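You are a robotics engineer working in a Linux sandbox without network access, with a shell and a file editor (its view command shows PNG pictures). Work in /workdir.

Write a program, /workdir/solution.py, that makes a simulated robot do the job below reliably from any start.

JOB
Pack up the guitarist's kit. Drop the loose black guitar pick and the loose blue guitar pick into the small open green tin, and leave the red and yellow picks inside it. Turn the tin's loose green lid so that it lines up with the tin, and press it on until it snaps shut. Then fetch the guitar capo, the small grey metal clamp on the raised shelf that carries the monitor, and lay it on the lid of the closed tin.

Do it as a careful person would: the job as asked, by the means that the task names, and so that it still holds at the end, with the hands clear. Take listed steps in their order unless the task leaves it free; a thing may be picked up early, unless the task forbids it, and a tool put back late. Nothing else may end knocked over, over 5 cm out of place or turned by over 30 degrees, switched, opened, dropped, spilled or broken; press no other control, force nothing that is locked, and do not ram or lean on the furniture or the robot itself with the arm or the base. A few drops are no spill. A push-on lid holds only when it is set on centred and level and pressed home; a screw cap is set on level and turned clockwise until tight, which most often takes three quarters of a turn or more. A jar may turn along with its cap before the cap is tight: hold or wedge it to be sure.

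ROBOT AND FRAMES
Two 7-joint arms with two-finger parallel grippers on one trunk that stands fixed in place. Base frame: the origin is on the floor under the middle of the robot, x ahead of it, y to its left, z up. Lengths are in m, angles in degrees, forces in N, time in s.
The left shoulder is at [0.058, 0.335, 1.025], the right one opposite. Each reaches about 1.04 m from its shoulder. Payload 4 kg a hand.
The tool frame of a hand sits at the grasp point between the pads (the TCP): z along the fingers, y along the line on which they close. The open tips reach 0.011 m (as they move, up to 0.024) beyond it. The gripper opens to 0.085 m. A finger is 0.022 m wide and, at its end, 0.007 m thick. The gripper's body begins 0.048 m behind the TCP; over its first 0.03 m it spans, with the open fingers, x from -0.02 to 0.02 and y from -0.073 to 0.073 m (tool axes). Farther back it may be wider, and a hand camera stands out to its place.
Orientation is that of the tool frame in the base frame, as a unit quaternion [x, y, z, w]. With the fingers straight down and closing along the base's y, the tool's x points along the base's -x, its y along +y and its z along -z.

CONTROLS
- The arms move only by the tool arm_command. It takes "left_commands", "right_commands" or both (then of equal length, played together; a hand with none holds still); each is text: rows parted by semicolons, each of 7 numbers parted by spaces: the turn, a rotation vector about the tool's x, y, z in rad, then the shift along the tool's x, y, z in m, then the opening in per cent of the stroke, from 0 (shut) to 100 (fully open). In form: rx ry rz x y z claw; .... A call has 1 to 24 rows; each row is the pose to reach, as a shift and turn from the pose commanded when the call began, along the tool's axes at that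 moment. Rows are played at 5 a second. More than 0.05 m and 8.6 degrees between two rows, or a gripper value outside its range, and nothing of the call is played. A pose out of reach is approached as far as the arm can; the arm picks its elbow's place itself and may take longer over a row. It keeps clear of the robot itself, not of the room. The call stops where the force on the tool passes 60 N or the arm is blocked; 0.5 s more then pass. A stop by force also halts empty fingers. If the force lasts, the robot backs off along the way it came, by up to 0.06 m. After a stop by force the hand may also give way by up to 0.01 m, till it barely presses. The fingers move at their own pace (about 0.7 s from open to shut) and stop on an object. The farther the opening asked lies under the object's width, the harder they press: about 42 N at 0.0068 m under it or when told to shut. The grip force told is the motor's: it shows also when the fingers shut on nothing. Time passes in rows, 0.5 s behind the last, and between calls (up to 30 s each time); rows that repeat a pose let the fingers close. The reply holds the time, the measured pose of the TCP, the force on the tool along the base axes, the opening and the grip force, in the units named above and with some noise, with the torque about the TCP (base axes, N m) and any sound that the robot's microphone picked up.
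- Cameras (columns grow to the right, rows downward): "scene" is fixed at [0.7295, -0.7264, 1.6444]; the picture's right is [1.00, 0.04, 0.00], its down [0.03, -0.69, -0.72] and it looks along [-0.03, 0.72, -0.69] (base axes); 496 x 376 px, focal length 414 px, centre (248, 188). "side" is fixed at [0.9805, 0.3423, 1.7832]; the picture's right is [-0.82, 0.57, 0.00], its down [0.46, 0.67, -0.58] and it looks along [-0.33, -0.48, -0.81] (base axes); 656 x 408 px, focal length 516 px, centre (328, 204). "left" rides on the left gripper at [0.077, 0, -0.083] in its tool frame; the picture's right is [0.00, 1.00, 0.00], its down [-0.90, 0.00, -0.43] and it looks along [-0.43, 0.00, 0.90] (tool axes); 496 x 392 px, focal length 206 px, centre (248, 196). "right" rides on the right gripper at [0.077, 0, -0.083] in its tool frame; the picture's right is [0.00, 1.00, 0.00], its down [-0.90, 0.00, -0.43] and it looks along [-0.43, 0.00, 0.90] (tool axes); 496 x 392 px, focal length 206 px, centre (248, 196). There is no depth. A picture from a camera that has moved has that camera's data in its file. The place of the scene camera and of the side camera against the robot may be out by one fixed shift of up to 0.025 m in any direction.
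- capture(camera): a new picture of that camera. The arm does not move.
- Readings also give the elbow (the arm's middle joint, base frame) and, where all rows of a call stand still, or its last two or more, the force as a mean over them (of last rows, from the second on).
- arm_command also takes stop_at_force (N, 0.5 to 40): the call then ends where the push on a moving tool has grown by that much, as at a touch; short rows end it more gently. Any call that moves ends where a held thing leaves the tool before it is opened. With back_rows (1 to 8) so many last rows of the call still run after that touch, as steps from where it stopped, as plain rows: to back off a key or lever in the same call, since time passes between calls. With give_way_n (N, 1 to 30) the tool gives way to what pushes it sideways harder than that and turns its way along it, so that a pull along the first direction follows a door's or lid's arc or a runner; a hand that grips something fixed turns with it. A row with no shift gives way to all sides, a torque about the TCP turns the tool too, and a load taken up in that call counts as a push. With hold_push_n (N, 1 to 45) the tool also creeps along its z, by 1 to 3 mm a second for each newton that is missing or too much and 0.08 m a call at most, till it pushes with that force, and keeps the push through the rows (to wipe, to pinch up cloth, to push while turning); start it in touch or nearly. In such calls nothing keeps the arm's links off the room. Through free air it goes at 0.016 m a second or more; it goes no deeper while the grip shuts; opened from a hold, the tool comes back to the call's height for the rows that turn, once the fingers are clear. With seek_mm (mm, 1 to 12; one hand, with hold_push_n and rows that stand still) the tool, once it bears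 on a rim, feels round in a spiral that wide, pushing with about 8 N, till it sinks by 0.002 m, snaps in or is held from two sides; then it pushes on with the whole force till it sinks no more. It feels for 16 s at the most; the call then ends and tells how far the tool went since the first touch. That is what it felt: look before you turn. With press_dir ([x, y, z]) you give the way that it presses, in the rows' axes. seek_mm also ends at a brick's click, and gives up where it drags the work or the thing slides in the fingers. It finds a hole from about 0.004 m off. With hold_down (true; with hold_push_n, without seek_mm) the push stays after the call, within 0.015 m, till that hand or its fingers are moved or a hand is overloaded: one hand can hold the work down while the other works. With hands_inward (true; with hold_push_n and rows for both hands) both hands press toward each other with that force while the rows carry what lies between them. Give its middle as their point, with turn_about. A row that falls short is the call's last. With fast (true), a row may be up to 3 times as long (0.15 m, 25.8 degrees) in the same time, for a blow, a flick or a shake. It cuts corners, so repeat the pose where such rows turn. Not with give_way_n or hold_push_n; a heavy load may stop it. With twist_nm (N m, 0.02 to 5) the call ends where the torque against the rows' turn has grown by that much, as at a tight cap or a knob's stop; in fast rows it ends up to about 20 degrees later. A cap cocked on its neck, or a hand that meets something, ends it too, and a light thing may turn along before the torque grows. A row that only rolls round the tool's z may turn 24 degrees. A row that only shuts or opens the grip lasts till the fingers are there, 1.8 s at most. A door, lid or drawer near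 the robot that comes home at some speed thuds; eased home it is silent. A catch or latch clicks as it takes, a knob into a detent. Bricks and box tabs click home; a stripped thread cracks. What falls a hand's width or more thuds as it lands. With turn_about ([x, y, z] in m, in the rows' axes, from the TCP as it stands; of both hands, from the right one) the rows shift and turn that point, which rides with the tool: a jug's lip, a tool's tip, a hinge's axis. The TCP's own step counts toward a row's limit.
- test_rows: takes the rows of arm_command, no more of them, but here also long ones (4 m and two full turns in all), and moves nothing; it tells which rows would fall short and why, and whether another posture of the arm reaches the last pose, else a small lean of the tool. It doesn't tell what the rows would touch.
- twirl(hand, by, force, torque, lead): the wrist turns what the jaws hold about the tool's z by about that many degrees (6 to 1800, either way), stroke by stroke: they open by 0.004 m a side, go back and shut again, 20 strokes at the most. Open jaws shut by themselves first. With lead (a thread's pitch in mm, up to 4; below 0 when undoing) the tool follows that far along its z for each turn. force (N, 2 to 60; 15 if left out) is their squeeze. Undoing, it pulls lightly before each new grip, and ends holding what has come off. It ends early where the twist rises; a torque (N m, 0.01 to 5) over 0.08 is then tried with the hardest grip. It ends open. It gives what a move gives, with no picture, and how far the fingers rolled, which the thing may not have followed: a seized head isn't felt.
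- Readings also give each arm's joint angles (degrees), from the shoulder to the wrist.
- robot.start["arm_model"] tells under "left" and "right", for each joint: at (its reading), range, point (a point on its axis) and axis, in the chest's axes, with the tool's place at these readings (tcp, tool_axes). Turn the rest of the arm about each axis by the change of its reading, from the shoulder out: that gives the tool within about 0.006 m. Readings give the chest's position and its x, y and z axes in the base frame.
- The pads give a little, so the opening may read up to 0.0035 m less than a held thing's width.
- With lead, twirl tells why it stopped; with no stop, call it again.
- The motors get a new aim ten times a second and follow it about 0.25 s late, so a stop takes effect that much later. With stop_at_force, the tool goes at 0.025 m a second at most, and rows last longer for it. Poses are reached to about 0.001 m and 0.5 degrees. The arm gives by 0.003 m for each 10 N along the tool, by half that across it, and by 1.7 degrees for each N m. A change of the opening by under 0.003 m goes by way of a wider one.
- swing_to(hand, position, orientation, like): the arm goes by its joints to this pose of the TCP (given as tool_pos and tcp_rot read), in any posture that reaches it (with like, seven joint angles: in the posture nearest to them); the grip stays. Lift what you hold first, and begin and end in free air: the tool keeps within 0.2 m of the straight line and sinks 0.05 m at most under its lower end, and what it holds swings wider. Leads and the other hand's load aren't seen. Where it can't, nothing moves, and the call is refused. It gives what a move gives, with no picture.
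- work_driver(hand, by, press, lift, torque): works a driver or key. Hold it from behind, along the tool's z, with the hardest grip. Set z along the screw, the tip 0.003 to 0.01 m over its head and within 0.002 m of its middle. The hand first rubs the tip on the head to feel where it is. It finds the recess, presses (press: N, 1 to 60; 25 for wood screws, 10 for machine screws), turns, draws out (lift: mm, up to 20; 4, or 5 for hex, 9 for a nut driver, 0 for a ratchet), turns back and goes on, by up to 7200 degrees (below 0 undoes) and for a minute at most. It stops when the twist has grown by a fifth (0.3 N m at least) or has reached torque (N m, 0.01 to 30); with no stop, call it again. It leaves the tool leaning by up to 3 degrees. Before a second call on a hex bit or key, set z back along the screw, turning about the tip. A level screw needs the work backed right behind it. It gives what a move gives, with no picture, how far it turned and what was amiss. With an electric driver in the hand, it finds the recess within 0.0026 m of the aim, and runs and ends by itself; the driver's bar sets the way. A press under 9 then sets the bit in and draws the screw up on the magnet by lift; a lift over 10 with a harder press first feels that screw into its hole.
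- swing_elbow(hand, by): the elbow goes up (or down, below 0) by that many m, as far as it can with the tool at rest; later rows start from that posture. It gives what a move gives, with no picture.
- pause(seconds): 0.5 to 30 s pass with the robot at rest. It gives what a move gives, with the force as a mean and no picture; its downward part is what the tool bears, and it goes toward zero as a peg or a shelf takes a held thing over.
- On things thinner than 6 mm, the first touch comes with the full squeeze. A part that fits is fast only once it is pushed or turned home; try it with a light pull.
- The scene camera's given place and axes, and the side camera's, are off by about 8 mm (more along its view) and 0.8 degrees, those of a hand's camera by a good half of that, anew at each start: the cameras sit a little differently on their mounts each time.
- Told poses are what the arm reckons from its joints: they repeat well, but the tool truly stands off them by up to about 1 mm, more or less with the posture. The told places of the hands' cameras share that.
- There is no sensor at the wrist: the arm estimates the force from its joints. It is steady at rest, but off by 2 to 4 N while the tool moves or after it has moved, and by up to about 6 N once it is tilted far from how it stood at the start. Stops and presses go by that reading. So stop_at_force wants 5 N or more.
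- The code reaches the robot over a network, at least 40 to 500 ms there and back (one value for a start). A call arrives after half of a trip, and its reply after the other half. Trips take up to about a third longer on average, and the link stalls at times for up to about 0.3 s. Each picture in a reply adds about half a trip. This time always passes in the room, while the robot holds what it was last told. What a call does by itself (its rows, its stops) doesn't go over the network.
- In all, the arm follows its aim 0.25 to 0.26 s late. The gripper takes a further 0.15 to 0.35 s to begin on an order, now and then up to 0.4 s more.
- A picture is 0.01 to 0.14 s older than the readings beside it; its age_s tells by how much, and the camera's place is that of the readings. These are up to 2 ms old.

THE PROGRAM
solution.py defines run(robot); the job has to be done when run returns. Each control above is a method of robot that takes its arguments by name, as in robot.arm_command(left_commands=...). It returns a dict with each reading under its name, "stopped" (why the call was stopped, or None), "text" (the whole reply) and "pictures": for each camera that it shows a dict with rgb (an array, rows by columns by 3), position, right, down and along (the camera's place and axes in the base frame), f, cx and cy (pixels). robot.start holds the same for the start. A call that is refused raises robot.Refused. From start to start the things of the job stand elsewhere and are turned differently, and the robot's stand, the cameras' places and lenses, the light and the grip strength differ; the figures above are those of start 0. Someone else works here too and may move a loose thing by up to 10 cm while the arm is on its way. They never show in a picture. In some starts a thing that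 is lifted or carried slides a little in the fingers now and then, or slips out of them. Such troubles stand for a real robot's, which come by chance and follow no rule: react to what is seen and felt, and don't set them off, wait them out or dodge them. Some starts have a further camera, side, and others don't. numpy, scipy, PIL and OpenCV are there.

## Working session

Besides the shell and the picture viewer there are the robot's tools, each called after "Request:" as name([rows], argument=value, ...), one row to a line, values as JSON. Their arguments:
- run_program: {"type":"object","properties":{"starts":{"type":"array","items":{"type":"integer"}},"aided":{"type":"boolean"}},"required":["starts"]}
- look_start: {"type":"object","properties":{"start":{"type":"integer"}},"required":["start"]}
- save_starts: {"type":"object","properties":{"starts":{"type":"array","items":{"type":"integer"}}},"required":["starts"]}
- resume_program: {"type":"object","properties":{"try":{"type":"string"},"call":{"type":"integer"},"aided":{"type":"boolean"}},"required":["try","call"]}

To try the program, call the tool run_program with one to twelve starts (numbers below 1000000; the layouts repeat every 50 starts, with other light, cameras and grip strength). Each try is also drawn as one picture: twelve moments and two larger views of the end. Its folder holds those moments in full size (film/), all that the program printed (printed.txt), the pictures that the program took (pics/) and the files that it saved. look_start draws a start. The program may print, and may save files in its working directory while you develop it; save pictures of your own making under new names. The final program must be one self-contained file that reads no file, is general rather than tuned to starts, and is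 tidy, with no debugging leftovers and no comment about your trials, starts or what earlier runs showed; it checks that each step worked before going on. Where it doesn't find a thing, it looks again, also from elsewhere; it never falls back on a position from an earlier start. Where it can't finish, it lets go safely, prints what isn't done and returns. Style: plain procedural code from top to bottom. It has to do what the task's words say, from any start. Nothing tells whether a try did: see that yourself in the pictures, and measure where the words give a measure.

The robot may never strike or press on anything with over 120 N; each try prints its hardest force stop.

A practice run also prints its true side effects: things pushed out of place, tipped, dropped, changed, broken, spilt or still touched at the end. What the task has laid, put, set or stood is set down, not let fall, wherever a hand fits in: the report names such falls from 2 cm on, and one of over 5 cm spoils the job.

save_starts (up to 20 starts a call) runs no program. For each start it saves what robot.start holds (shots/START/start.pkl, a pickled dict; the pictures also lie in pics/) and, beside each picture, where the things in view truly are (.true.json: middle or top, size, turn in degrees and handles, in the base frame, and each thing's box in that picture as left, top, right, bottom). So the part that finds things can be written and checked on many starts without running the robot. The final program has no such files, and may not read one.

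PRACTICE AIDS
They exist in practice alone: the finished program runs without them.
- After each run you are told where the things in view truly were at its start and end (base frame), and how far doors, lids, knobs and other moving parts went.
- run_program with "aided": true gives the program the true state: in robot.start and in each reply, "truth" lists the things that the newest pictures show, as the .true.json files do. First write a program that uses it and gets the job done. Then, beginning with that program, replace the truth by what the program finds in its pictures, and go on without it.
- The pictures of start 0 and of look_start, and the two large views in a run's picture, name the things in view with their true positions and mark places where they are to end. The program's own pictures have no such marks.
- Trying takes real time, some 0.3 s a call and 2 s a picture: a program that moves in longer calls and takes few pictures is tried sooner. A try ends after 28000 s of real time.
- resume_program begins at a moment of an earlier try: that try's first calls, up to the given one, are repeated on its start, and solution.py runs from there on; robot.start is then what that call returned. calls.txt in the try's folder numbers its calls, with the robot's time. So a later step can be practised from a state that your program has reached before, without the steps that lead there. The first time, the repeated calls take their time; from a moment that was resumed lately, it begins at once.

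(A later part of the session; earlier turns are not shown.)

```bash
cd /workdir; cat job.py; cat runs/017_start50/trace.txt | tail -60
```

```text
# ---------------------------------------------------------------- looking

def snapshot(hand):
    reply = state['robot'].capture(camera=hand)#DEBUG
    state['truth'] = reply.get('truth')#DEBUG
    picture = reply['pictures'][hand]#DEBUG
    #FINAL picture = state['robot'].capture(camera=hand)['pictures'][hand]
    log_view(hand, picture)#DEBUG
    return make_view(picture, tool_pose(hand), float(read(hand, 'finger_gap')))


def look(hand):
    return apply_mount(snapshot(hand), state[hand]['mount'])


def in_tin(place):
    return 'tin' in state['places'] and outside(place, state['places']['tin'], TIN) < 0


def note(views):
    """Records where these views show the boxes and the loose picks; returns the names seen."""
    found = []
    for view in views:
        sightings = find_boxes(view)
        if state['loose']:
            sightings += find_picks(view, DESK + PICK_HEIGHT, WORK_AREA, 0.7)
        found += [(min(quality, 1.5) - apart(place, view['tool'][0]), name, place) for quality, name, place in sightings]
    seen = {name: best(found, name) for name in ('tin', state['cover']) if best(found, name) is not None}
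    state['places'].update(seen)
    on_desk = [sighting for sighting in found if not in_tin(sighting[2])]
    seen.update({name: best(on_desk, name) for name in state['loose'] if best(on_desk, name) is not None})
    state['places'].update(seen)
    report(seen)#DEBUG
    return list(seen)


def survey():
    """Looks over the desk with both hands, which also shows how each camera sits on its hand."""
    views = []
    for hand in SHOULDER:
        own = []
        for x, y, az, lean in LOOKOUTS[:6]:
            if hand_for(y) == hand:
                travel(hand, np.array([x, y, LOOKOUT_HEIGHT]), az, lean, FULL_GAP)
                own.append(snapshot(hand))
        state[hand]['mount'] = fit_mount(own)
        say('MOUNT', hand, state[hand]['mount'])#DEBUG
        views += [apply_mount(view, state[hand]['mount']) for view in own]
    note(views)
    state['keyboard'] = sorted([box for view in views for box in find_keyboard(view)], key=lambda box: -box[1].prod())[:1]
    say('KEYBOARD', state['keyboard'])#DEBUG


def hand_for(y):
    return 'left' if y > 0.1 else 'right'


def lookouts(near):
    """Views of the desk from one lookout after another, the nearest first."""
    for x, y, az, lean in sorted(LOOKOUTS, key=lambda spot: apart((spot[0] + 0.1, spot[1]), near)):
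        travel(hand_for(y), np.array([x, y, LOOKOUT_HEIGHT]), az, lean, FULL_GAP)
        yield look(hand_for(y))


def search(name):
    """Looks for a thing that isn't where it was thought to be; tells whether it was found."""
    say('SEARCH', name)#DEBUG
    near = state['places'].pop(name, (0.7, 0.1))
    return any(name in note([view]) for view in lookouts(near))


def known(name):
    return name in state['places'] or search(name)


def moved(place, before, period):
    return apart(place, before) > 0.008 or abs(wrap(place[3] - before[3], period)) > 10


def refit(view, name, z_span=0.0):
    """Measures a box anew near its known place, even if half hidden; tells whether it is there."""
    found = fit_box(view, name, state['places'][name], (0.01, 0.01, z_span, 6), (0.002, 0.002, 0.003, 2), 0.35)
    state['places'].update({name: place for _, _, place in found})
    report({name: place for _, _, place in found})#DEBUG
    return bool(found)


# ---------------------------------------------------------------- picks

def pinch_pose(pick, way, flip, lean):
    """TCP and heading that put the fingertips' low corners on the desk at both ends of a pinch."""
    turn, width, forward, left = PINCHES[way]
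    az = pick[3] + turn + flip
    slope = np.tan(np.radians(lean))
    middle = pick[:3] + forward * unit(pick[3]) + left * unit(pick[3] + 90) - PICK_HEIGHT * UP
    return middle - 0.00035 * (1 / slope - slope) * unit(az) - toe(az, lean, width + 0.007), az


def plan_pinch(name, misses):
    """The hand, way, side and lean that reach the pick with most room; ways that missed cost more."""
    pick = state['places'][name]
    options = []
    for hand in SHOULDER:
        for way in range(len(PINCHES)):
            for flip in (-90, 90):
                for lean in (17, 23, 29, 35, 42, 49):
                    pos, az = pinch_pose(pick, way, flip, lean)
                    if reachable(hand, pos + 0.03 * UP, az, lean):
                        cost = (crowding(pos, az, lean, PINCHES[way][1] + 0.007, name) + (way > 0) + lean / 60
                                + abs(wrap(az - bearing(hand, pos))) / 120 + 0.2 * state[hand]['parked']
                                + 0.35 * misses.count((hand, way, flip)))
                        options.append((cost, hand, way, flip, lean))
    return min(options)[1:] if options else None


def holds_pick(hand):
    return read(hand, 'finger_force') > 0.45


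def pinch(name, plan, misses):
    """One try at lifting a pick by its rim; tells whether the hand holds it."""
    hand, way, flip, lean = plan
    expected, width = state['places'][name], PINCHES[way][1]
    pos, az = pinch_pose(expected, way, flip, lean)
    travel(hand, pos + 0.03 * UP, az, lean, 0.05)
    if name not in note([look(hand)]):
        misses.append((hand, way, flip))
        search(name)
        return False
    if moved(state['places'][name], expected, 360):
        return False
    pos, az = pinch_pose(state['places'][name], way, flip, lean)
    pos = aim(hand, pos)
    move(hand, pos + 0.015 * UP, az, gap=width + 0.007, stop_at_force=8)
    if feel_down(hand, pos - 0.005 * UP) < 0.008:
        # A light squeeze holds the thin rim; a hard one rides over it.
        rise(hand, -0.0015, gap=width - (0.0018, 0.0023, 0.0014)[len(misses) % 3], hold=2)
        rise(hand, 0.01, step=0.004)
        say('PINCH', name, plan, holds_pick(hand))#DEBUG
        if holds_pick(hand):
            return True
    misses.append((hand, way, flip))
    move(hand, gap=width + 0.007, hold=1)
    return False


def over_tin(hand, z):
    """A pose with the fingertips over the middle of the tin, as near to the present lean as reach allows."""
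    tin = state['places']['tin']
    az = bearing(hand, tin)
    for lean in np.arange(state[hand]['lean'], 62, 3):
        pos = at_height(tin, z) - toe(az, lean, 0.024)
        if reachable(hand, pos + 0.02 * UP, az, lean):
            break
    return pos, az, lean


def bring_to_tin(hand):
    """Carries the held pick low to the tin and down into it; tells whether it got there."""
    rise(hand, 0.022, step=0.01)
    for _ in range(4):
        expected = state['places']['tin']
        avoid = state['keyboard'] + [(place, LID) for name, place in state['places'].items() if name == 'lid']
        if not carry_over_desk(hand, *over_tin(hand, DESK + 0.032), holds_pick, avoid):
            return False
        view = look(hand)
        if not refit(view, 'tin') and 'tin' not in note([view]):
            carry(hand, state[hand]['pos'] - 0.06 * unit(state[hand]['az']), None, None, holds_pick)
            if 'tin' not in note([look(hand)]):
                break
        elif apart(state['places']['tin'], expected) < 0.012:
            pos, az, lean = over_tin(hand, TIN_FLOOR + 0.007)
            return carry(hand, at_height(pos, state[hand]['pos'][2]), az, lean, holds_pick) and feel_down(hand, pos) < 0.008
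    feel_down(hand, state[hand]['pos'] - 0.03 * UP)
    del state['places']['tin']
    return False


def seen_in_tin(view, name):
    found = find_picks(view, TIN_FLOOR + 0.003, around(state['places']['tin'], 0.045), 0.38)
    say('INTIN', [(round(float(q), 2), n) for q, n, _ in found])#DEBUG
    return any(colour == name and outside(place, state['places']['tin'], TIN) < -0.01 for _, colour, place in found)


def stow_pick(name):
    """Puts one loose pick into the tin; tells whether it is in there."""
    misses = []
    for _ in range(30):
        plan = known('tin') and known(name) and plan_pinch(name, misses)
        if not plan:
            return False
        hand = plan[0]
        if not pinch(name, plan, misses):
            continue
        let_go_inside = bring_to_tin(hand)
        say('CARRIED', name, let_go_inside)#DEBUG
        move(hand, gap=state[hand]['gap'] + 0.008, hold=2)
        lift_clear(hand, DESK + 0.075)
        move(hand, gap=0.07, hold=1)
        del state['places'][name]
        for view in itertools.chain([look(hand)], lookouts(read(hand, 'tool_pos'))):
            if name in note([view]):
                break
            if 'tin' in state['places'] and seen_in_tin(view, name):
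                return True
        else:
            return let_go_inside
    return False


# ---------------------------------------------------------------- lid

def lid_pose(place, toward, lean):
    """TCP and heading for jaws that span the width of a lid lying at this place."""
    az = facing(place, toward)
    back = min(0.008, 0.003 / np.tan(np.radians(lean)) - 0.003 * np.tan(np.radians(lean)))
    return place[:3] - (LID[2] - 0.001) * UP - back * unit(az) - toe(az, lean, LID[1]), az


def seat():
    """The lid's place on the closed tin."""
    return np.array([*state['places']['tin'][:2], CLOSED_TOP, state['places']['tin'][3]])


def plan_lid():
    """The hand, the headings at the lid and at the tin, and the lean with which both are reached."""
    lid, options = state['places']['lid'], []
    for hand in SHOULDER:
        for lean in range(12, 53, 5):
            for flip, tin_flip in itertools.product((0, 180), repeat=2):
                pos, az = lid_pose(lid, lid[3] + flip, lean)
                end, end_az = lid_pose(seat(), seat()[3] + tin_flip, lean)
                if reachable(hand, pos + 0.035 * UP, az, lean) and reachable(hand, end + 0.02 * UP, end_az, lean):
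                    cost = (crowding(pos, az, lean, 0.078, 'lid') + lean / 30
                            + max(0, 0.015 - clearance(end, end_az, lean, 0.078, FURNITURE)) * 200
                            + (abs(wrap(az - bearing(hand, pos))) + abs(wrap(end_az - bearing(hand, end)))) / 200)
                    options.append((cost, hand, az, end_az, lean))
    return min(options)[1:] if options else None


def inspect(hand, name, pos, az, lean):
    """Looks closely at a box from a pose; tells whether it is where it was thought to be."""
    expected = state['places'][name]
    travel(hand, pos, az, lean, FULL_GAP)
    view = look(hand)
    if not refit(view, name, 0.006 if name == 'lid' else 0) and name not in note([view]):
        search(name)
        return False
    return not moved(state['places'][name], expected, 180)


def holds_box(hand):
    return read(hand, 'finger_force') > 3 and read(hand, 'finger_gap') > 0.058


def take_lid(hand, az, lean):
    """Grips the lid across its width and lifts it; tells whether the hand holds it."""
    pos, az = lid_pose(state['places']['lid'], az, lean)
    if not inspect(hand, 'lid', pos + 0.035 * UP, az, lean):
        return False
    lid = state['places']['lid']
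    if lid[2] < DESK + LID[2] + 0.004:
        lid[2] = DESK + LID[2]
    pos, az = lid_pose(lid, az, lean)
    pos = aim(hand, pos)
    move(hand, pos + 0.015 * UP, az, gap=0.078, stop_at_force=8)
    if feel_down(hand, pos) > 0.005:
        return False
    move(hand, gap=0.055, hold=2)
    return carry(hand, at_height(state[hand]['pos'], lid_pose(seat(), az, lean)[0][2] + 0.02), az, lean, holds_box, 0.01)


def held_lid(hand, view):
    """The place of the lid in the fingers, or None."""
    az, lean = state[hand]['az'], state[hand]['lean']
    guess = [*(read(hand, 'tool_pos') - lid_pose(np.array([0, 0, 0, az]), az, lean)[0]), az]
    lid = best(fit_box(view, 'lid', guess, (0.014, 0.014, 0.008, 4), (0.002, 0.002, 0.002, 2), 0.5), 'lid')
    report({'lid': lid})#DEBUG
    return lid


def bring_lid(hand, az, lean):
    """Brings the held lid over the tin, which is looked at once more on the way; tells whether it got there."""
    for _ in range(3):
        measured = state['places']['tin']
        pos, az = lid_pose(seat(), az, lean)
        if not reachable(hand, pos + 0.01 * UP, az, lean):
            return False
        short = pos + 0.02 * UP - (0.09 + lean / 3000) * unit(az)
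        if not carry_over_desk(hand, short, az, lean, holds_box, state['keyboard']):
            return False
        view = look(hand)
        lid = held_lid(hand, view)
        if lid is None:
            return False
        hide(view, to_pixels(view, rectangle(LID), lid[None]))
        if not refit(view, 'tin') and 'tin' not in note([view]):
            del state['places']['tin']
            return False
        if apart(state['places']['tin'], measured) < 0.003 and abs(wrap(state['places']['tin'][3] - measured[3], 180)) < 2.5:
            state['places']['tin'] = measured
            return carry(hand, pos + 0.012 * UP, az, lean, holds_box, 0.02)
    return False


def seat_lid(hand):
    """Lines the lid up with the tin and lowers it till it has dropped over the rim; tells whether it has."""
    az = state[hand]['az']
    for ahead, left, turn in SEAT_TRIES:
        goal = seat() + [*(ahead * unit(az) + left * unit(az + 90)) / 1000, turn]
        for _ in range(3):
            lid = held_lid(hand, look(hand))
            if lid is None or not holds_box(hand):
                return False
            error = wrap(goal[3] - lid[3], 180)
            move(hand, state[hand]['pos'] + at_height(goal - lid, 0), state[hand]['az'] + error, hold=1)
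            if apart(goal, lid) < 0.001 and abs(error) < 1:
                break
        above = state[hand]['pos']
        feel_down(hand, above - (lid[2] - CLOSED_TOP + 0.003) * UP)
        rise(hand, -0.003, hold=1)
        lid = held_lid(hand, look(hand))
        say('SEAT', ahead, left, turn, lid)#DEBUG
        if state['snapped'] or (lid is not None and lid[2] < CLOSED_TOP + 0.0035):
            return True
        move(hand, above, step=0.005, hold=1)
    return False


def lay_down(hand, holds):
    """Lowers what the hand holds till it rests, lets go and lifts the hand away."""
    if holds(hand):
        feel_down(hand, at_height(state[hand]['pos'], DESK))
    move(hand, gap=min(FULL_GAP, read(hand, 'finger_gap') + 0.016), hold=2)
    lift_clear(hand, DESK + 0.07)


def press_lid(hand):
    """Presses the seated lid home with the shut fingertips on its middle."""
    az, lean = state[hand]['az'], max(state[hand]['lean'], 12)
    pos = seat()[:3] - toe(az, lean, 0)
    move(hand, gap=0, hold=2)
    move(hand, aim(hand, pos) + 0.012 * UP, az, lean, stop_at_force=8)
    feel_down(hand, at_height(state[hand]['pos'], pos[2] - 0.002))
    for push in (25, 38):
        if not state['snapped']:
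            move(hand, hold=7, hold_push_n=push, press_dir=(state[hand]['axes'].T @ -UP).tolist())
    lift_clear(hand, DESK + 0.07)


def close_tin():
    """Puts the lid on the tin and presses it home; tells whether it snapped shut."""
    covered = False
    for _ in range(12):
        plan = known('tin') and known('lid') and plan_lid()
        say('LID', plan)#DEBUG
        if not plan:
            return False
        hand, lid_az, tin_az, lean = plan
        # Measured from the pose in which the lid will go on, the camera's errors cancel.
        pos, az = lid_pose(seat(), tin_az, lean)
        if not covered and not inspect(hand, 'tin', pos + 0.018 * UP, az, lean):
            continue
        state['snapped'] = False
        covered = take_lid(hand, lid_az, lean) and bring_lid(hand, tin_az, lean)
        if covered and seat_lid(hand):
            move(hand, gap=0.078, hold=2)
            rise(hand, 0.03)
            if not state['snapped']:
                press_lid(hand)
            say('SNAP', state['snapped'])#DEBUG
        else:
            lay_down(hand, holds_box)
        if covered:
            state['places']['lid'] = seat() + [0, 0, 0.003, 0]
            pos, az = lid_pose(seat(), tin_az, lean)
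            if inspect(hand, 'lid', pos + 0.025 * UP, az, lean) and state['snapped']:
                state.update(cover='closed tin', places={'closed tin': state['places']['lid']})
                state['places']['closed tin'][2] = CLOSED_TOP
                return True
    return False


# ---------------------------------------------------------------- capo

def capo_pose(capo, flip, lean):
    """TCP and heading for jaws that span the length of the capo's bar."""
    az = capo[3] + flip
    return capo[:3] - (BAR[2] - 0.002) * UP - CAPO_MIDDLE * unit(capo[3]) - toe(az, lean, BAR[0]), az


def plan_laying(hand, flip, lean):
    """The place on the lid, lengthwise if reach allows, at which this grip can lay the capo; with its cost."""
    lid, options = state['places']['closed tin'], []
    for heading in range(-180, 180, 5):
        goal = np.array([lid[0], lid[1], CLOSED_TOP + BAR[2], heading])
        pos, az = capo_pose(goal, flip, lean)
        if reachable(hand, pos + 0.03 * UP, az, lean):
            cost = abs(wrap(heading + 90 - lid[3], 180)) / 100 + (wrap(az - bearing(hand, pos)) / 50) ** 2
            options.append((cost + max(0, 0.015 - clearance(pos, az, lean, FULL_GAP, FURNITURE)) * 200, heading))
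    return min(options) if options else None


def plan_capo(capo):
    """The hand, side and lean with which the capo can be both lifted and laid on the lid."""
    if capo[2] > SHELF:
        return 'right', 0, 55
    options = []
    for hand, flip, lean in itertools.product(SHOULDER, (0, 180), (20, 30, 40, 50)):
        pos, az = capo_pose(capo, flip, lean)
        laying = plan_laying(hand, flip, lean)
        if laying and reachable(hand, pos + 0.03 * UP, az, lean):
            options.append((crowding(pos, az, lean, FULL_GAP, None) + abs(wrap(az - bearing(hand, pos))) / 120 + laying[0] / 3, hand, flip, lean))
    return min(options)[1:] if options else None


def search_capo(near):
    """Looks for the capo on the desk if it was lost near a point there, else first on the shelf."""
    say('SEARCH capo', near)#DEBUG
    if near is None:
        for x, y, az in SHELF_LOOKOUTS:
            travel('right', np.array([x, y, SHELF + 0.085]), az, 55, FULL_GAP)
            capo = best(find_capo(look('right'), SHELF + BAR[2], SHELF_AREA), 'capo')
            if capo is not None:
                return capo
    for view in lookouts((0.8, -0.2) if near is None else near):
        found = find_capo(view, DESK + BAR[2], WORK_AREA) + find_capo(view, CLOSED_TOP + BAR[2], around(state['places']['closed tin'], 0.04))
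        if best(found, 'capo') is not None:
            return best(found, 'capo')
    return None


def take_capo(capo, hand, flip, lean):
    """Grips the capo's bar by its ends. Returns the place at which it was last seen, or None, and whether it is held."""
    pos, az = capo_pose(capo, flip, lean)
    travel(hand, pos + 0.03 * UP - 0.015 * unit(az), az, lean, FULL_GAP)
    seen = best(find_capo(look(hand), capo[2], SHELF_AREA if capo[2] > SHELF else around(capo, 0.12)), 'capo')
    report({'capo': seen})#DEBUG
    if seen is None or moved(seen, capo, 360):
        return seen, False
    pos, az = capo_pose(seen, flip, lean)
    pos = aim(hand, pos)
    move(hand, pos + 0.022 * UP, az, stop_at_force=8)
    if feel_down(hand, pos) < 0.006:
        move(hand, gap=0.055, hold=2)
        if carry(hand, state[hand]['pos'] + 0.012 * UP, az, lean, holds_box, 0.005):
            return seen, True
    move(hand, gap=FULL_GAP, hold=2)
    rise(hand, 0.025)
    return seen, False


def bring_capo(hand, flip, lean):
    """Carries the held capo to the closed tin and lowers it onto the lid; tells whether it rests there."""
    low = capo_pose(np.array([0, 0, CLOSED_TOP + BAR[2], 0]), flip, lean)[0][2] + 0.016
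    arm = state[hand]
    if arm['pos'][2] > SHELF:
        clear = np.array([0.835, arm['pos'][1], arm['pos'][2]])
        if not (carry(hand, clear, 0, lean, holds_box) and carry(hand, at_height(clear, low), 0, lean, holds_box)):
            return False
    elif not carry(hand, at_height(arm['pos'], low), None, lean, holds_box, 0.01):
        return False
    for _ in range(4):
        expected, laying = state['places']['closed tin'], plan_laying(hand, flip, lean)
        if laying is None:
            return False
        pos, az = capo_pose(np.array([expected[0], expected[1], CLOSED_TOP + BAR[2], laying[1]]), flip, lean)
        if not carry_over_desk(hand, at_height(pos - 0.1 * unit(az), low), az, lean, holds_box, state['keyboard']):
            return False
        view = look(hand)
        if not refit(view, 'closed tin') and 'closed tin' not in note([view]):
            carry(hand, arm['pos'] - 0.07 * unit(az), az, lean, holds_box)
            if 'closed tin' not in note([look(hand)]):
                return False
        if apart(state['places']['closed tin'], expected) < 0.012:
            pos = pos + at_height(state['places']['closed tin'] - expected, 0)
            if not carry(hand, at_height(pos, low), az, lean, holds_box):
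                return False
            # A drooping capo touches early and is levelled by the second push.
            return any(feel_down(hand, pos - 0.006 * UP) < 0.01 for _ in range(3))
    return False


def lay_capo():
    """Fetches the capo and lays it on the lid; tells whether it is seen lying there."""
    capo = search_capo(None)
    for _ in range(10):
        plan = capo is not None and known('closed tin') and plan_capo(capo)
        say('CAPO', capo, plan)#DEBUG
        if not plan:
            return False
        hand, flip, lean = plan
        on_shelf = capo[2] > SHELF
        capo, held = take_capo(capo, hand, flip, lean)
        if not held:
            capo = search_capo(None if on_shelf else read(hand, 'tool_pos')) if capo is None else capo
            continue
        laid = bring_capo(hand, flip, lean)
        say('LAID', laid)#DEBUG
        lay_down(hand, lambda hand: not laid and holds_box(hand))
        lid = state['places']['closed tin']
        capo = best(find_capo(look(hand), CLOSED_TOP + BAR[2], around(lid, 0.04)), 'capo') if laid else None
        if capo is None:
            capo = search_capo(read(hand, 'tool_pos'))
        report({'capo': capo})#DEBUG
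        if capo is not None and capo[2] > CLOSED_TOP and apart(capo, lid) < 0.016:
            return True
    return False


# ---------------------------------------------------------------- the job

def run(robot):
    state.update(robot=robot, reply=robot.start, places={}, keyboard=[], loose=['black', 'blue'], cover='lid', snapped=False)
    for hand in SHOULDER:
        state[hand] = {'gap': FULL_GAP, 'parked': False}
        adopt_measured_pose(hand)
    todo = ['black pick into the tin', 'blue pick into the tin', 'lid pressed on', 'capo on the lid']
    try:
        survey()
        for name in ('black', 'blue'):
            if stow_pick(name):
                state['loose'].remove(name)
                todo.remove(f'{name} pick into the tin')
        if not state['loose'] and close_tin():
            todo.remove('lid pressed on')
            if lay_capo():
                todo.remove('capo on the lid')
        for hand in SHOULDER:
            park(hand)
    finally:
        dump()#DEBUG
    print('Not done: ' + ', '.join(todo) if todo else 'Done.')
  l t=125 [0.545  0.0906 0.8819] -86 12 err [-0.2  0.5 -0.2] F [1.1, 0.1, 1.0] g 0.0 16.7   
  l t=126 [0.5449 0.0833 0.8798] -86 12 err [-0.6  0.2 -0.4] F [1.0, 1.1, 1.6] g 0.0 17.1   {'stop_at_force': 8}
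  l t=128 [0.5449 0.0833 0.8658] -86 12 err [-0.5 -0.2  2.6] F [0.9, 0.4, 1.5] g 0.0 13.6 TOUCH  {'stop_at_force': 5}
  l t=130 [0.5444 0.0831 0.8684] -86 12 err [ 1.  -0.6 -2.1] F [-2.7, 2.1, 24.0] g 0.0 13.7  ['heard: snap'] {'hold_push_n': 25}
  l t=131 [0.5454 0.0825 0.89  ] -86 12 err [ -1.    1.2 -14.9] F [0.5, 0.9, 1.3] g 0.0 16.4   
SNAP True
  l t=132 [0.5443 0.0903 0.8789] -86 12 err [ -1.4   1.2 -14.2] F [-0.9, -1.1, 2.4] g 0.0853 0.1   
LOOK 17 left inspect
   saw lid [  0.5576   0.0919   0.841  -86.4062] off [-0.4 -1.1] z -1.0 turn -0.4 tilt 0
LID ('right', np.float64(93.59375), np.float64(93.71875), 12)
  l t=134 [0.5443 0.0903 0.9   ] -86 12 err [ -1.    0.8 -14.5] F [0.0, 0.6, 0.6] g 0.0853 0.0   
  l t=138 [0.4  0.46 1.1 ] -0 15 err [  1.8   0.1 -13.8] F [1.6, 0.1, -0.9] g 0.0853 0.0   
  r t=142 [0.5576 0.0911 0.89  ] 94 12 err [-1.6  1.7  1.7] F [-0.9, 0.2, 0.4] g 0.0849 0.0   
  r t=144 [0.5576 0.0911 0.8879] 94 12 err [-1.6  1.9  0.4] F [0.1, 1.5, 0.6] g 0.0849 0.1   
LOOK 18 right inspect
   saw lid [  0.5555   0.0953   0.8423 -86.6562] off [-2.5  2.3] z 0.3 turn -0.7 tilt 0
  r t=146 [0.5572 0.0926 0.8692] 93 12 err [-1.8  1.4  0.2] F [-0.3, -0.5, 1.3] g 0.0781 0.0   {'stop_at_force': 8}
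  r t=148 [0.5572 0.0926 0.8542] 93 12 err [-2.2  1.6  0.3] F [0.7, 1.0, 0.2] g 0.0781 0.0   {'stop_at_force': 5}
  r t=149 [0.5572 0.0926 0.8542] 93 12 err [-2.   1.8  0.6] F [1.1, -0.7, 2.6] g 0.066 23.4   
  r t=151 [0.5572 0.0926 0.8739] 93 12 err [-1.9  1.6  0.4] F [1.3, -1.1, 0.9] g 0.066 23.0   
  r t=152 [ 0.5505 -0.005   0.8739] 94 12 err [-2.1  1.8  1. ] F [0.4, 0.1, 0.9] g 0.066 23.0   
LOOK 19 right bring_lid
   saw lid [ 0.5472 -0.003   0.8614 93.9688] off [-1.8  1. ] z -0.6 turn -0.0 tilt 0
  r t=155 [ 0.5505 -0.005   0.82  ] 94 12 err [-1.4  1.6 34.9] F [-0.5, 1.9, 2.7] g 0.066 22.9 TOUCH  {'stop_at_force': 5}
  r t=156 [ 0.5491 -0.0034  0.8549] 94 12 err [-0.1 -0.1  0. ] F [1.1, 0.9, 1.1] g 0.0825 0.2   
  r t=157 [ 0.5491 -0.0034  0.89  ] 94 12 err [-0.4 -0.2 -0.1] F [1.8, 0.0, 0.8] g 0.0825 0.0   
SEARCH tin
  r t=158 [ 0.5491 -0.0034  0.9   ] 94 12 err [-0.5 -0.3  0.4] F [0.6, 0.5, 0.8] g 0.0825 0.1   
  r t=162 [ 0.4  -0.46  1.1 ] 0 15 err [-2.6  0.7  0.1] F [0.9, 0.5, 1.6] g 0.0825 0.0   
  l t=166 [0.52  0.12  0.955] -30 20 err [  0.5   1.2 -14.1] F [-0.5, -0.5, -0.3] g 0.0853 0.1   
LOOK 20 left lookouts
  l t=168 [0.68  0.12  0.955] -15 35 err [  0.6   0.7 -14.6] F [0.8, 0.8, 0.4] g 0.0853 0.1   
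LOOK 21 left lookouts
  l t=172 [0.4  0.46 1.1 ] -0 15 err [  0.9   1.  -12.7] F [0.7, -1.7, 0.4] g 0.0853 0.0   
  r t=175 [ 0.58  -0.03   0.955] 0 25 err [-0.8  0.8  0.3] F [0.6, -0.1, 1.7] g 0.0853 0.1   
LOOK 22 right lookouts
  r t=177 [ 0.68  -0.03   0.955] -0 30 err [-0.8 -0.5  0.5] F [-1.4, 0.3, 1.3] g 0.0853 0.0   
LOOK 23 right lookouts
  r t=181 [ 0.4  -0.46  1.1 ] 0 15 err [-2.4  0.5 -0.2] F [-0.6, 1.2, 1.9] g 0.0853 0.2   
  l t=184 [0.68  0.25  0.955] -0 30 err [  0.6   0.5 -14.7] F [2.0, 0.5, 0.5] g 0.0853 0.1   
LOOK 24 left lookouts
  l t=186 [0.58  0.27  0.955] 0 25 err [  0.2   1.1 -13.4] F [3.3, -0.6, -0.3] g 0.0853 0.0   
LOOK 25 left lookouts
  l t=189 [0.4  0.46 1.1 ] -0 15 err [  0.3   1.6 -12.3] F [0.6, 0.3, 1.4] g 0.0853 0.1   
  r t=192 [ 0.47  -0.03   0.955] 0 25 err [-0.9  0.6 -0.7] F [0.5, 0.8, 1.5] g 0.0853 0.0   
LOOK 26 right lookouts
  r t=196 [ 0.4  -0.46  1.1 ] 0 15 err [-2.8 -0.4 -0.6] F [-1.3, 1.3, 2.3] g 0.0853 0.0   
  l t=198 [0.47  0.27  0.955] -0 25 err [ -0.2   1.2 -12.9] F [2.2, -0.4, 0.3] g 0.0853 0.0   
LOOK 27 left lookouts
  l t=201 [0.4  0.46 1.1 ] -0 15 err [  0.7   0.9 -13.2] F [1.4, -0.5, 0.8] g 0.0853 0.0   
  r t=204 [ 0.52  -0.18   0.955] 25 30 err [-1.5  0.5 -0.3] F [-0.6, 0.9, 0.7] g 0.0853 0.1   
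LOOK 28 right lookouts
  r t=207 [ 0.4  -0.46  1.1 ] 0 15 err [-2.5 -0.1  0.5] F [0.4, -0.3, 2.1] g 0.0853 0.1   
  l t=209 [0.5   0.4   0.955] -20 30 err [  0.    0.9 -13.5] F [2.8, 0.1, 0.1] g 0.0853 0.0   
LOOK 29 left lookouts
  l t=212 [0.4  0.46 1.1 ] -0 15 err [  1.8   0.4 -13.2] F [2.4, -0.5, 0.5] g 0.0853 0.1   
  r t=215 [ 0.7   -0.22   0.955] 15 35 err [-1.5  0.3  0.9] F [-0.4, 0.0, 0.8] g 0.0853 0.0   
LOOK 30 right lookouts
LID False
  r t=218 [ 0.4  -0.46  1.1 ] 0 15 err [-2.9  1.4 -0.4] F [0.6, 0.1, -0.3] g 0.0853 0.1   
```

```bash
cd /workdir; cat motion.py; cat fake.py; cat build.sh
```

```text
"""Packs the guitarist's kit: two picks into the tin, the lid pressed on, the capo laid on top."""
import itertools

import cv2
import numpy as np
from scipy.spatial.transform import Rotation

# A thing's place is [x, y, z of its top, heading of its long axis]; metres and degrees.
DESK, SHELF = 0.82, 0.975
TIN = np.array([0.082, 0.062, 0.020])
LID = np.array([0.086, 0.066, 0.008])
BAR = np.array([0.070, 0.015, 0.016])
PICK_HEIGHT, TIN_FLOOR, CLOSED_TOP = 0.0012, DESK + 0.004, DESK + 0.022
CAPO_MIDDLE = 0.0195
SIZES = {'tin': TIN, 'lid': LID, 'closed tin': np.array([0.086, 0.066, 0.022]), 'black': (0.024, 0.02), 'blue': (0.024, 0.02)}
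KEYS = DESK + 0.010
WORK_AREA, SHELF_AREA, CELL = ((0.502, 0.92), (-0.35, 0.55)), ((0.93, 1.10), (-0.55, -0.05)), 0.0015
# Ways to pinch a pick by its rim: turn from its axis, width, middle (toward the tip, to the left).
PINCHES = ((0, 0.0254, 0, 0), (66.3, 0.021, -0.00615, -0.00115), (-66.3, 0.021, -0.00615, 0.00115))
# Tall furniture round the work area (place, length and width): the rack with the shelf, the drawer unit.
FURNITURE = [(np.array([1.125, 0, SHELF, 0]), (0.40, 2.0)), (np.array([0.975, 0.63, 0.985, 0]), (0.40, 0.50))]
# Poses from which the desk is seen (x, y, heading, lean); the first six cover all of it.
LOOKOUTS = ((0.47, 0.27, 0, 25), (0.58, 0.27, 0, 25), (0.68, 0.25, 0, 30), (0.47, -0.03, 0, 25), (0.58, -0.03, 0, 25), (0.68, -0.03, 0, 30),
            (0.50, 0.40, -20, 30), (0.52, 0.12, -30, 20), (0.68, 0.12, -15, 35), (0.52, -0.18, 25, 30), (0.70, -0.22, 15, 35))
LOOKOUT_HEIGHT = DESK + 0.135
SHELF_LOOKOUTS = ((0.84, -0.30, 0), (0.88, -0.22, 0), (0.88, -0.38, 0))
# Offsets at which the lid is tried on the tin, one after another: mm ahead, mm to the left, turn.
SEAT_TRIES = ((0, 0, 0), (0, 0, 0.8), (1, 0, 0), (-1, 0, 0), (0, 1, 0), (0, -1, 0), (0, 0, -0.8), (1, 1, 0), (-1, -1, 0), (1, -1, 0), (-1, 1, 0),
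              (2, 0, 0), (-2, 0, 0), (0, 2, 0), (0, -2, 0))

SHOULDER = {'left': np.array([0.058, 0.335, 1.025]), 'right': np.array([0.058, -0.335, 1.025])}
WRIST_REACH = 0.712
FULL_GAP = 0.085
UP = np.array([0.0, 0.0, 1.0])

state = {}


# ---------------------------------------------------------------- geometry

def unit(az):
    return np.array([np.cos(np.radians(az)), np.sin(np.radians(az)), 0.0])


def wrap(angle, period=360):
    return (angle + period / 2) % period - period / 2


def apart(a, b):
    return np.hypot(a[0] - b[0], a[1] - b[1])


def at_height(place, z):
    return np.array([place[0], place[1], z])


def bearing(hand, pos):
    return np.degrees(np.arctan2(pos[1] - SHOULDER[hand][1], pos[0] - SHOULDER[hand][0]))


def frame(az, lean):
    """Tool axes with the fingers leaning toward heading az, the camera on top and the jaws level."""
    z = unit(az) * np.sin(np.radians(lean)) - UP * np.cos(np.radians(lean))
    y = unit(az - 90)
    return np.column_stack([np.cross(y, z), y, z])


def tip_length(gap):
    """How far the fingertips stand out beyond the TCP; they move on an arc."""
    return np.sqrt(0.0572 ** 2 - (gap / 2 - 0.005) ** 2) - 0.0329


def toe(az, lean, gap):
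    """From the TCP to the middle between the two lowest corners of the fingertips."""
    return frame(az, lean) @ [-0.011, 0, tip_length(gap)]


def reachable(hand, pos, az, lean):
    wrist = pos - 0.31 * frame(az, lean)[:, 2]
    return np.linalg.norm(wrist - SHOULDER[hand]) < WRIST_REACH and abs(wrap(az - bearing(hand, pos))) < 140


def hand_points(gap):
    """Points on the outside of fingers, gripper, camera and wrist, in the tool frame."""
    points = []
    for back, outs, half in ((0, (0, 0.008), 0.011), (0.008, (0, 0.008), 0.011), (0.017, (0, 0.015), 0.0135),
                             (0.028, (0, 0.018), 0.0135), (0.039, (0, 0.014, 0.028), 0.02), (0.052, (0, 0.016, 0.033), 0.02)):
        points += [(x, side * (gap / 2 + out), tip_length(gap) - back) for x in (-half, 0, half) for out in outs for side in (-1, 1)]
    points += [(x, y, -0.05) for x in (-0.02, 0.02) for y in np.linspace(-0.07, 0.07, 7)]
    points += [(x, y, z) for x, z in ((0.096, -0.072), (0.108, -0.095)) for y in (-0.022, 0.022)]
    points += [(0.08, y, z) for y in (-0.045, 0.045) for z in (-0.14, -0.18)]
    points += [0.047 * unit(a) + z * UP for a in range(0, 360, 45) for z in (-0.09, -0.14, -0.19, -0.24)]
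    return np.array(points)


def clearance(pos, az, lean, gap, boxes):
    """Least distance between the hand and upright boxes; negative inside one."""
    points = pos + hand_points(gap) @ frame(az, lean).T
    least = 1.0
    for place, size in boxes:
        rel = points - place[:3]
        out = np.column_stack([abs(rel @ unit(place[3])) - size[0] / 2, abs(rel @ unit(place[3] + 90)) - size[1] / 2, rel[:, 2]])
        least = min(least, (np.linalg.norm(np.maximum(out, 0), axis=1) + np.minimum(out.max(axis=1), 0)).min())
    return least


def crowding(pos, az, lean, gap, but):
    """Cost of coming near the furniture or any known thing except the one named."""
    things = [(place, SIZES[name]) for name, place in state['places'].items() if name != but] + state['keyboard']
    return (max(0, 0.004 - clearance(pos, az, lean, gap, things)) * 1000
            + max(0, 0.015 - clearance(pos, az, lean, gap, FURNITURE)) * 200)


def outside(points, place, size):
    """How far points (x, y) lie outside a thing's footprint; negative inside."""
    rel = np.asarray(points)[..., :2] - place[:2]
    return np.maximum(abs(rel @ unit(place[3])[:2]) - size[0] / 2, abs(rel @ unit(place[3] + 90)[:2]) - size[1] / 2)


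def facing(place, az):
    """The direction of a thing's long axis that is nearest to az."""
    return az + wrap(place[3] - az, 180)


def around(place, reach):
    return (place[0] - reach, place[0] + reach), (place[1] - reach, place[1] + reach)


# ---------------------------------------------------------------- arms

def read(hand, what):
    return np.array(state['reply'][f'{hand}_{what}'])


def tool_pose(hand):
    return read(hand, 'tool_pos'), Rotation.from_quat(read(hand, 'tcp_rot')).as_matrix()


def adopt_measured_pose(hand):
    pos, axes = tool_pose(hand)
    az = np.degrees(np.arctan2(axes[0, 1], -axes[1, 1]))
    lean = np.degrees(np.arctan2(axes[:, 2] @ unit(az), -axes[2, 2]))
    state[hand].update(pos=pos, axes=axes, lean=lean, az=bearing(hand, pos) + wrap(az - bearing(hand, pos)))


def move(hand, pos=None, az=None, lean=None, gap=None, step=0.04, hold=0, **options):
    """Goes straight to a pose; what is left out stays. Returns why it was stopped, or None."""
    arm = state[hand]
    start = np.array([*arm['pos'], arm['az'], arm['lean']])
    goal = np.array([*(arm['pos'] if pos is None else pos), arm['az'] if az is None else az, arm['lean'] if lean is None else lean])
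    goal[3] = bearing(hand, goal) + wrap(goal[3] - bearing(hand, goal))
    arm['gap'] = arm['gap'] if gap is None else gap
    change = goal - start
    count = int(np.ceil(max(0.5, np.linalg.norm(change[:3]) / step, np.linalg.norm(change[3:]) / 7.5)))
    way = [start + change * min(1, (i + 1) / count) for i in range(count + hold)]
    for first in range(0, len(way), 24):
        part = way[first:first + 24]
        rows = [[*Rotation.from_matrix(arm['axes'].T @ frame(*pose[3:])).as_rotvec(),
                 *(arm['axes'].T @ (pose[:3] - arm['pos'])), min(100, arm['gap'] / 0.000851)] for pose in part]
        text = ';'.join(' '.join(f'{value:.5f}' for value in row) for row in rows)
        state['reply'] = state['robot'].arm_command(**{f'{hand}_commands': text}, **options)
        trace(hand, goal, options)#DEBUG
        state['snapped'] |= 'snap' in state['reply']['text']
        if state['reply']['stopped'] or 'hold_push_n' in options:
            adopt_measured_pose(hand)
            return state['reply']['stopped']
        arm.update(pos=part[-1][:3], az=part[-1][3], lean=part[-1][4], axes=frame(*part[-1][3:]))
    return None


def aim(hand, pos):
    """The pose to command so that the hand, with its present offset, ends over pos."""
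    return pos + at_height(state[hand]['pos'] - read(hand, 'tool_pos'), 0)


def rise(hand, by, **options):
    return move(hand, state[hand]['pos'] + by * UP, **options)


def lift_clear(hand, z):
    """Raises an empty hand to at least this height."""
    for _ in range(2):
        if state[hand]['pos'][2] < z - 0.002:
            move(hand, at_height(state[hand]['pos'], z))


def feel_down(hand, pos, **options):
    """Sinks slowly toward pos until it touches; returns how far above pos it ended."""
    move(hand, pos, step=0.003, stop_at_force=5, **options)
    return read(hand, 'tool_pos')[2] - pos[2]


def park(hand):
    if not state[hand]['parked']:
        lift_clear(hand, DESK + 0.08)
        move(hand, [0.40, 0.46 if hand == 'left' else -0.46, 1.10], 0, 15)
        state[hand]['parked'] = True


def travel(hand, pos, az, lean, gap):
    """Brings an empty hand to a pose over the desk, with the other arm out of the way."""
    park('right' if hand == 'left' else 'left')
    arm = state[hand]
    arm['parked'] = False
    if apart(arm['pos'], pos) > 0.03 or abs(wrap(arm['az'] - az)) > 25:
        lift_clear(hand, DESK + 0.07)
        if pos[2] < DESK + 0.07:
            move(hand, at_height(pos, DESK + 0.07), az, lean, gap)
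    move(hand, pos, az, lean, gap, hold=1)



def carry(hand, pos, az, lean, holds, step=0.025):
    """Moves a held thing to a pose, going on after a stop while it is still held; tells whether it is."""
    for _ in range(4):
        stopped = move(hand, pos, az, lean, step=step, hold=1)
        if not stopped or not holds(hand):
            break
    return holds(hand)


def carry_over_desk(hand, pos, az, lean, holds, avoid):
    """Carries a thing at a level, by a way round the things to avoid where the straight one crosses them."""
    arm = state[hand]
    start, options = arm['pos'], []
    for via in [(start + pos) / 2] + [np.array([x, y, pos[2]]) for x in np.arange(0.53, 0.87, 0.03) for y in np.arange(-0.2, 0.42, 0.03)]:
        way = np.concatenate([np.linspace(start, via, 20), np.linspace(via, pos, 20)])
        lengths = np.linalg.norm(np.diff(way, axis=0), axis=1)
        over = sum(lengths[outside(way[1:], place, size) < 0.025].sum() for place, size in avoid)
        share = lengths[:19].sum() / max(lengths.sum(), 0.001)
        turn = wrap(arm['az'] - bearing(hand, start)) * (1 - share) + wrap(az - bearing(hand, pos)) * share
        pose = via, bearing(hand, via) + turn, arm['lean'] + share * (lean - arm['lean'])
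        if not options or reachable(hand, *pose):
            options.append((lengths.sum() + 8 * over + 0.02 * bool(options), pose))
    detour = min(options, key=lambda option: option[0])
    return (detour is options[0] or carry(hand, *detour[1], holds)) and carry(hand, pos, az, lean, holds)
import pickle,sys
np.set_printoptions(precision=4,suppress=True,linewidth=200)
LOG=[]; TXT=open('trace.txt','w')
def say(*a): print(*a,file=TXT,flush=True)
def trace(hand,goal,options):
    r=state['reply']
    if r.get('truth'): state['truth']=r['truth']
    extra=[l for l in r['text'].split('\n') if not l.startswith(('left','right','chest','time','stopped'))]
    st=r['stopped'] and ('TOUCH' if 'as much as was asked' in r['stopped'] else r['stopped'][:110])
    say('  %s t=%.0f'%(hand[0],r['time']),goal[:3],'%.0f %.0f'%tuple(goal[3:]),'err',((read(hand,'tool_pos')-goal[:3])*1000).round(1),'F',r[hand+'_force'],'g',r[hand+'_finger_gap'],r[hand+'_finger_force'],st or '',extra or '',{k:v for k,v in options.items() if k!='press_dir'} or '')
def log_view(hand,picture):
    f=sys._getframe(2); tag=f.f_code.co_name
    if tag=='look': tag=f.f_back.f_code.co_name
    LOG.append(dict(pic=picture,hand=hand,tag=tag,gap=float(read(hand,'finger_gap')),force=float(read(hand,'finger_force')),pose=tool_pose(hand),truth=state.get('truth'),mount=state[hand].get('mount'),places={k:v.copy() for k,v in state['places'].items()}))
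    say('LOOK',len(LOG)-1,hand,tag)
def report(seen):
    for n,p in seen.items():
        msg=''
        ts=[t for t in state.get('truth') or [] if t['name']=={'tin':'pick tin','lid':'tin lid','closed tin':'tin lid','capo':'guitar capo'}.get(n,'guitar pick')]
        if ts and p is not None:
            t=min(ts,key=lambda t:apart(t['centre'],p)); pick=t['name']=='guitar pick'
            msg='off %s z %.1f turn %.1f tilt %s'%(((p[:2]-t['centre'][:2])*1000).round(1),(p[2]-t['foot_top_z'][1])*1000,wrap(p[3]-t['yaw']+(90 if pick else -90),360 if pick or n=='capo' else 180),t['tilt'])
        say('   saw',n,p,msg)
def dump(): pickle.dump(LOG,open('log.pkl','wb'))
#!/bin/sh
cd /workdir
if [ "$1" = final ]; then cat motion.py seeing.py job.py | grep -v '#DEBUG$' | sed 's/#FINAL //' > solution.py
else cat motion.py fake.py seeing.py job.py > solution.py; fi
python3 -m py_compile solution.py && wc -l solution.py
```

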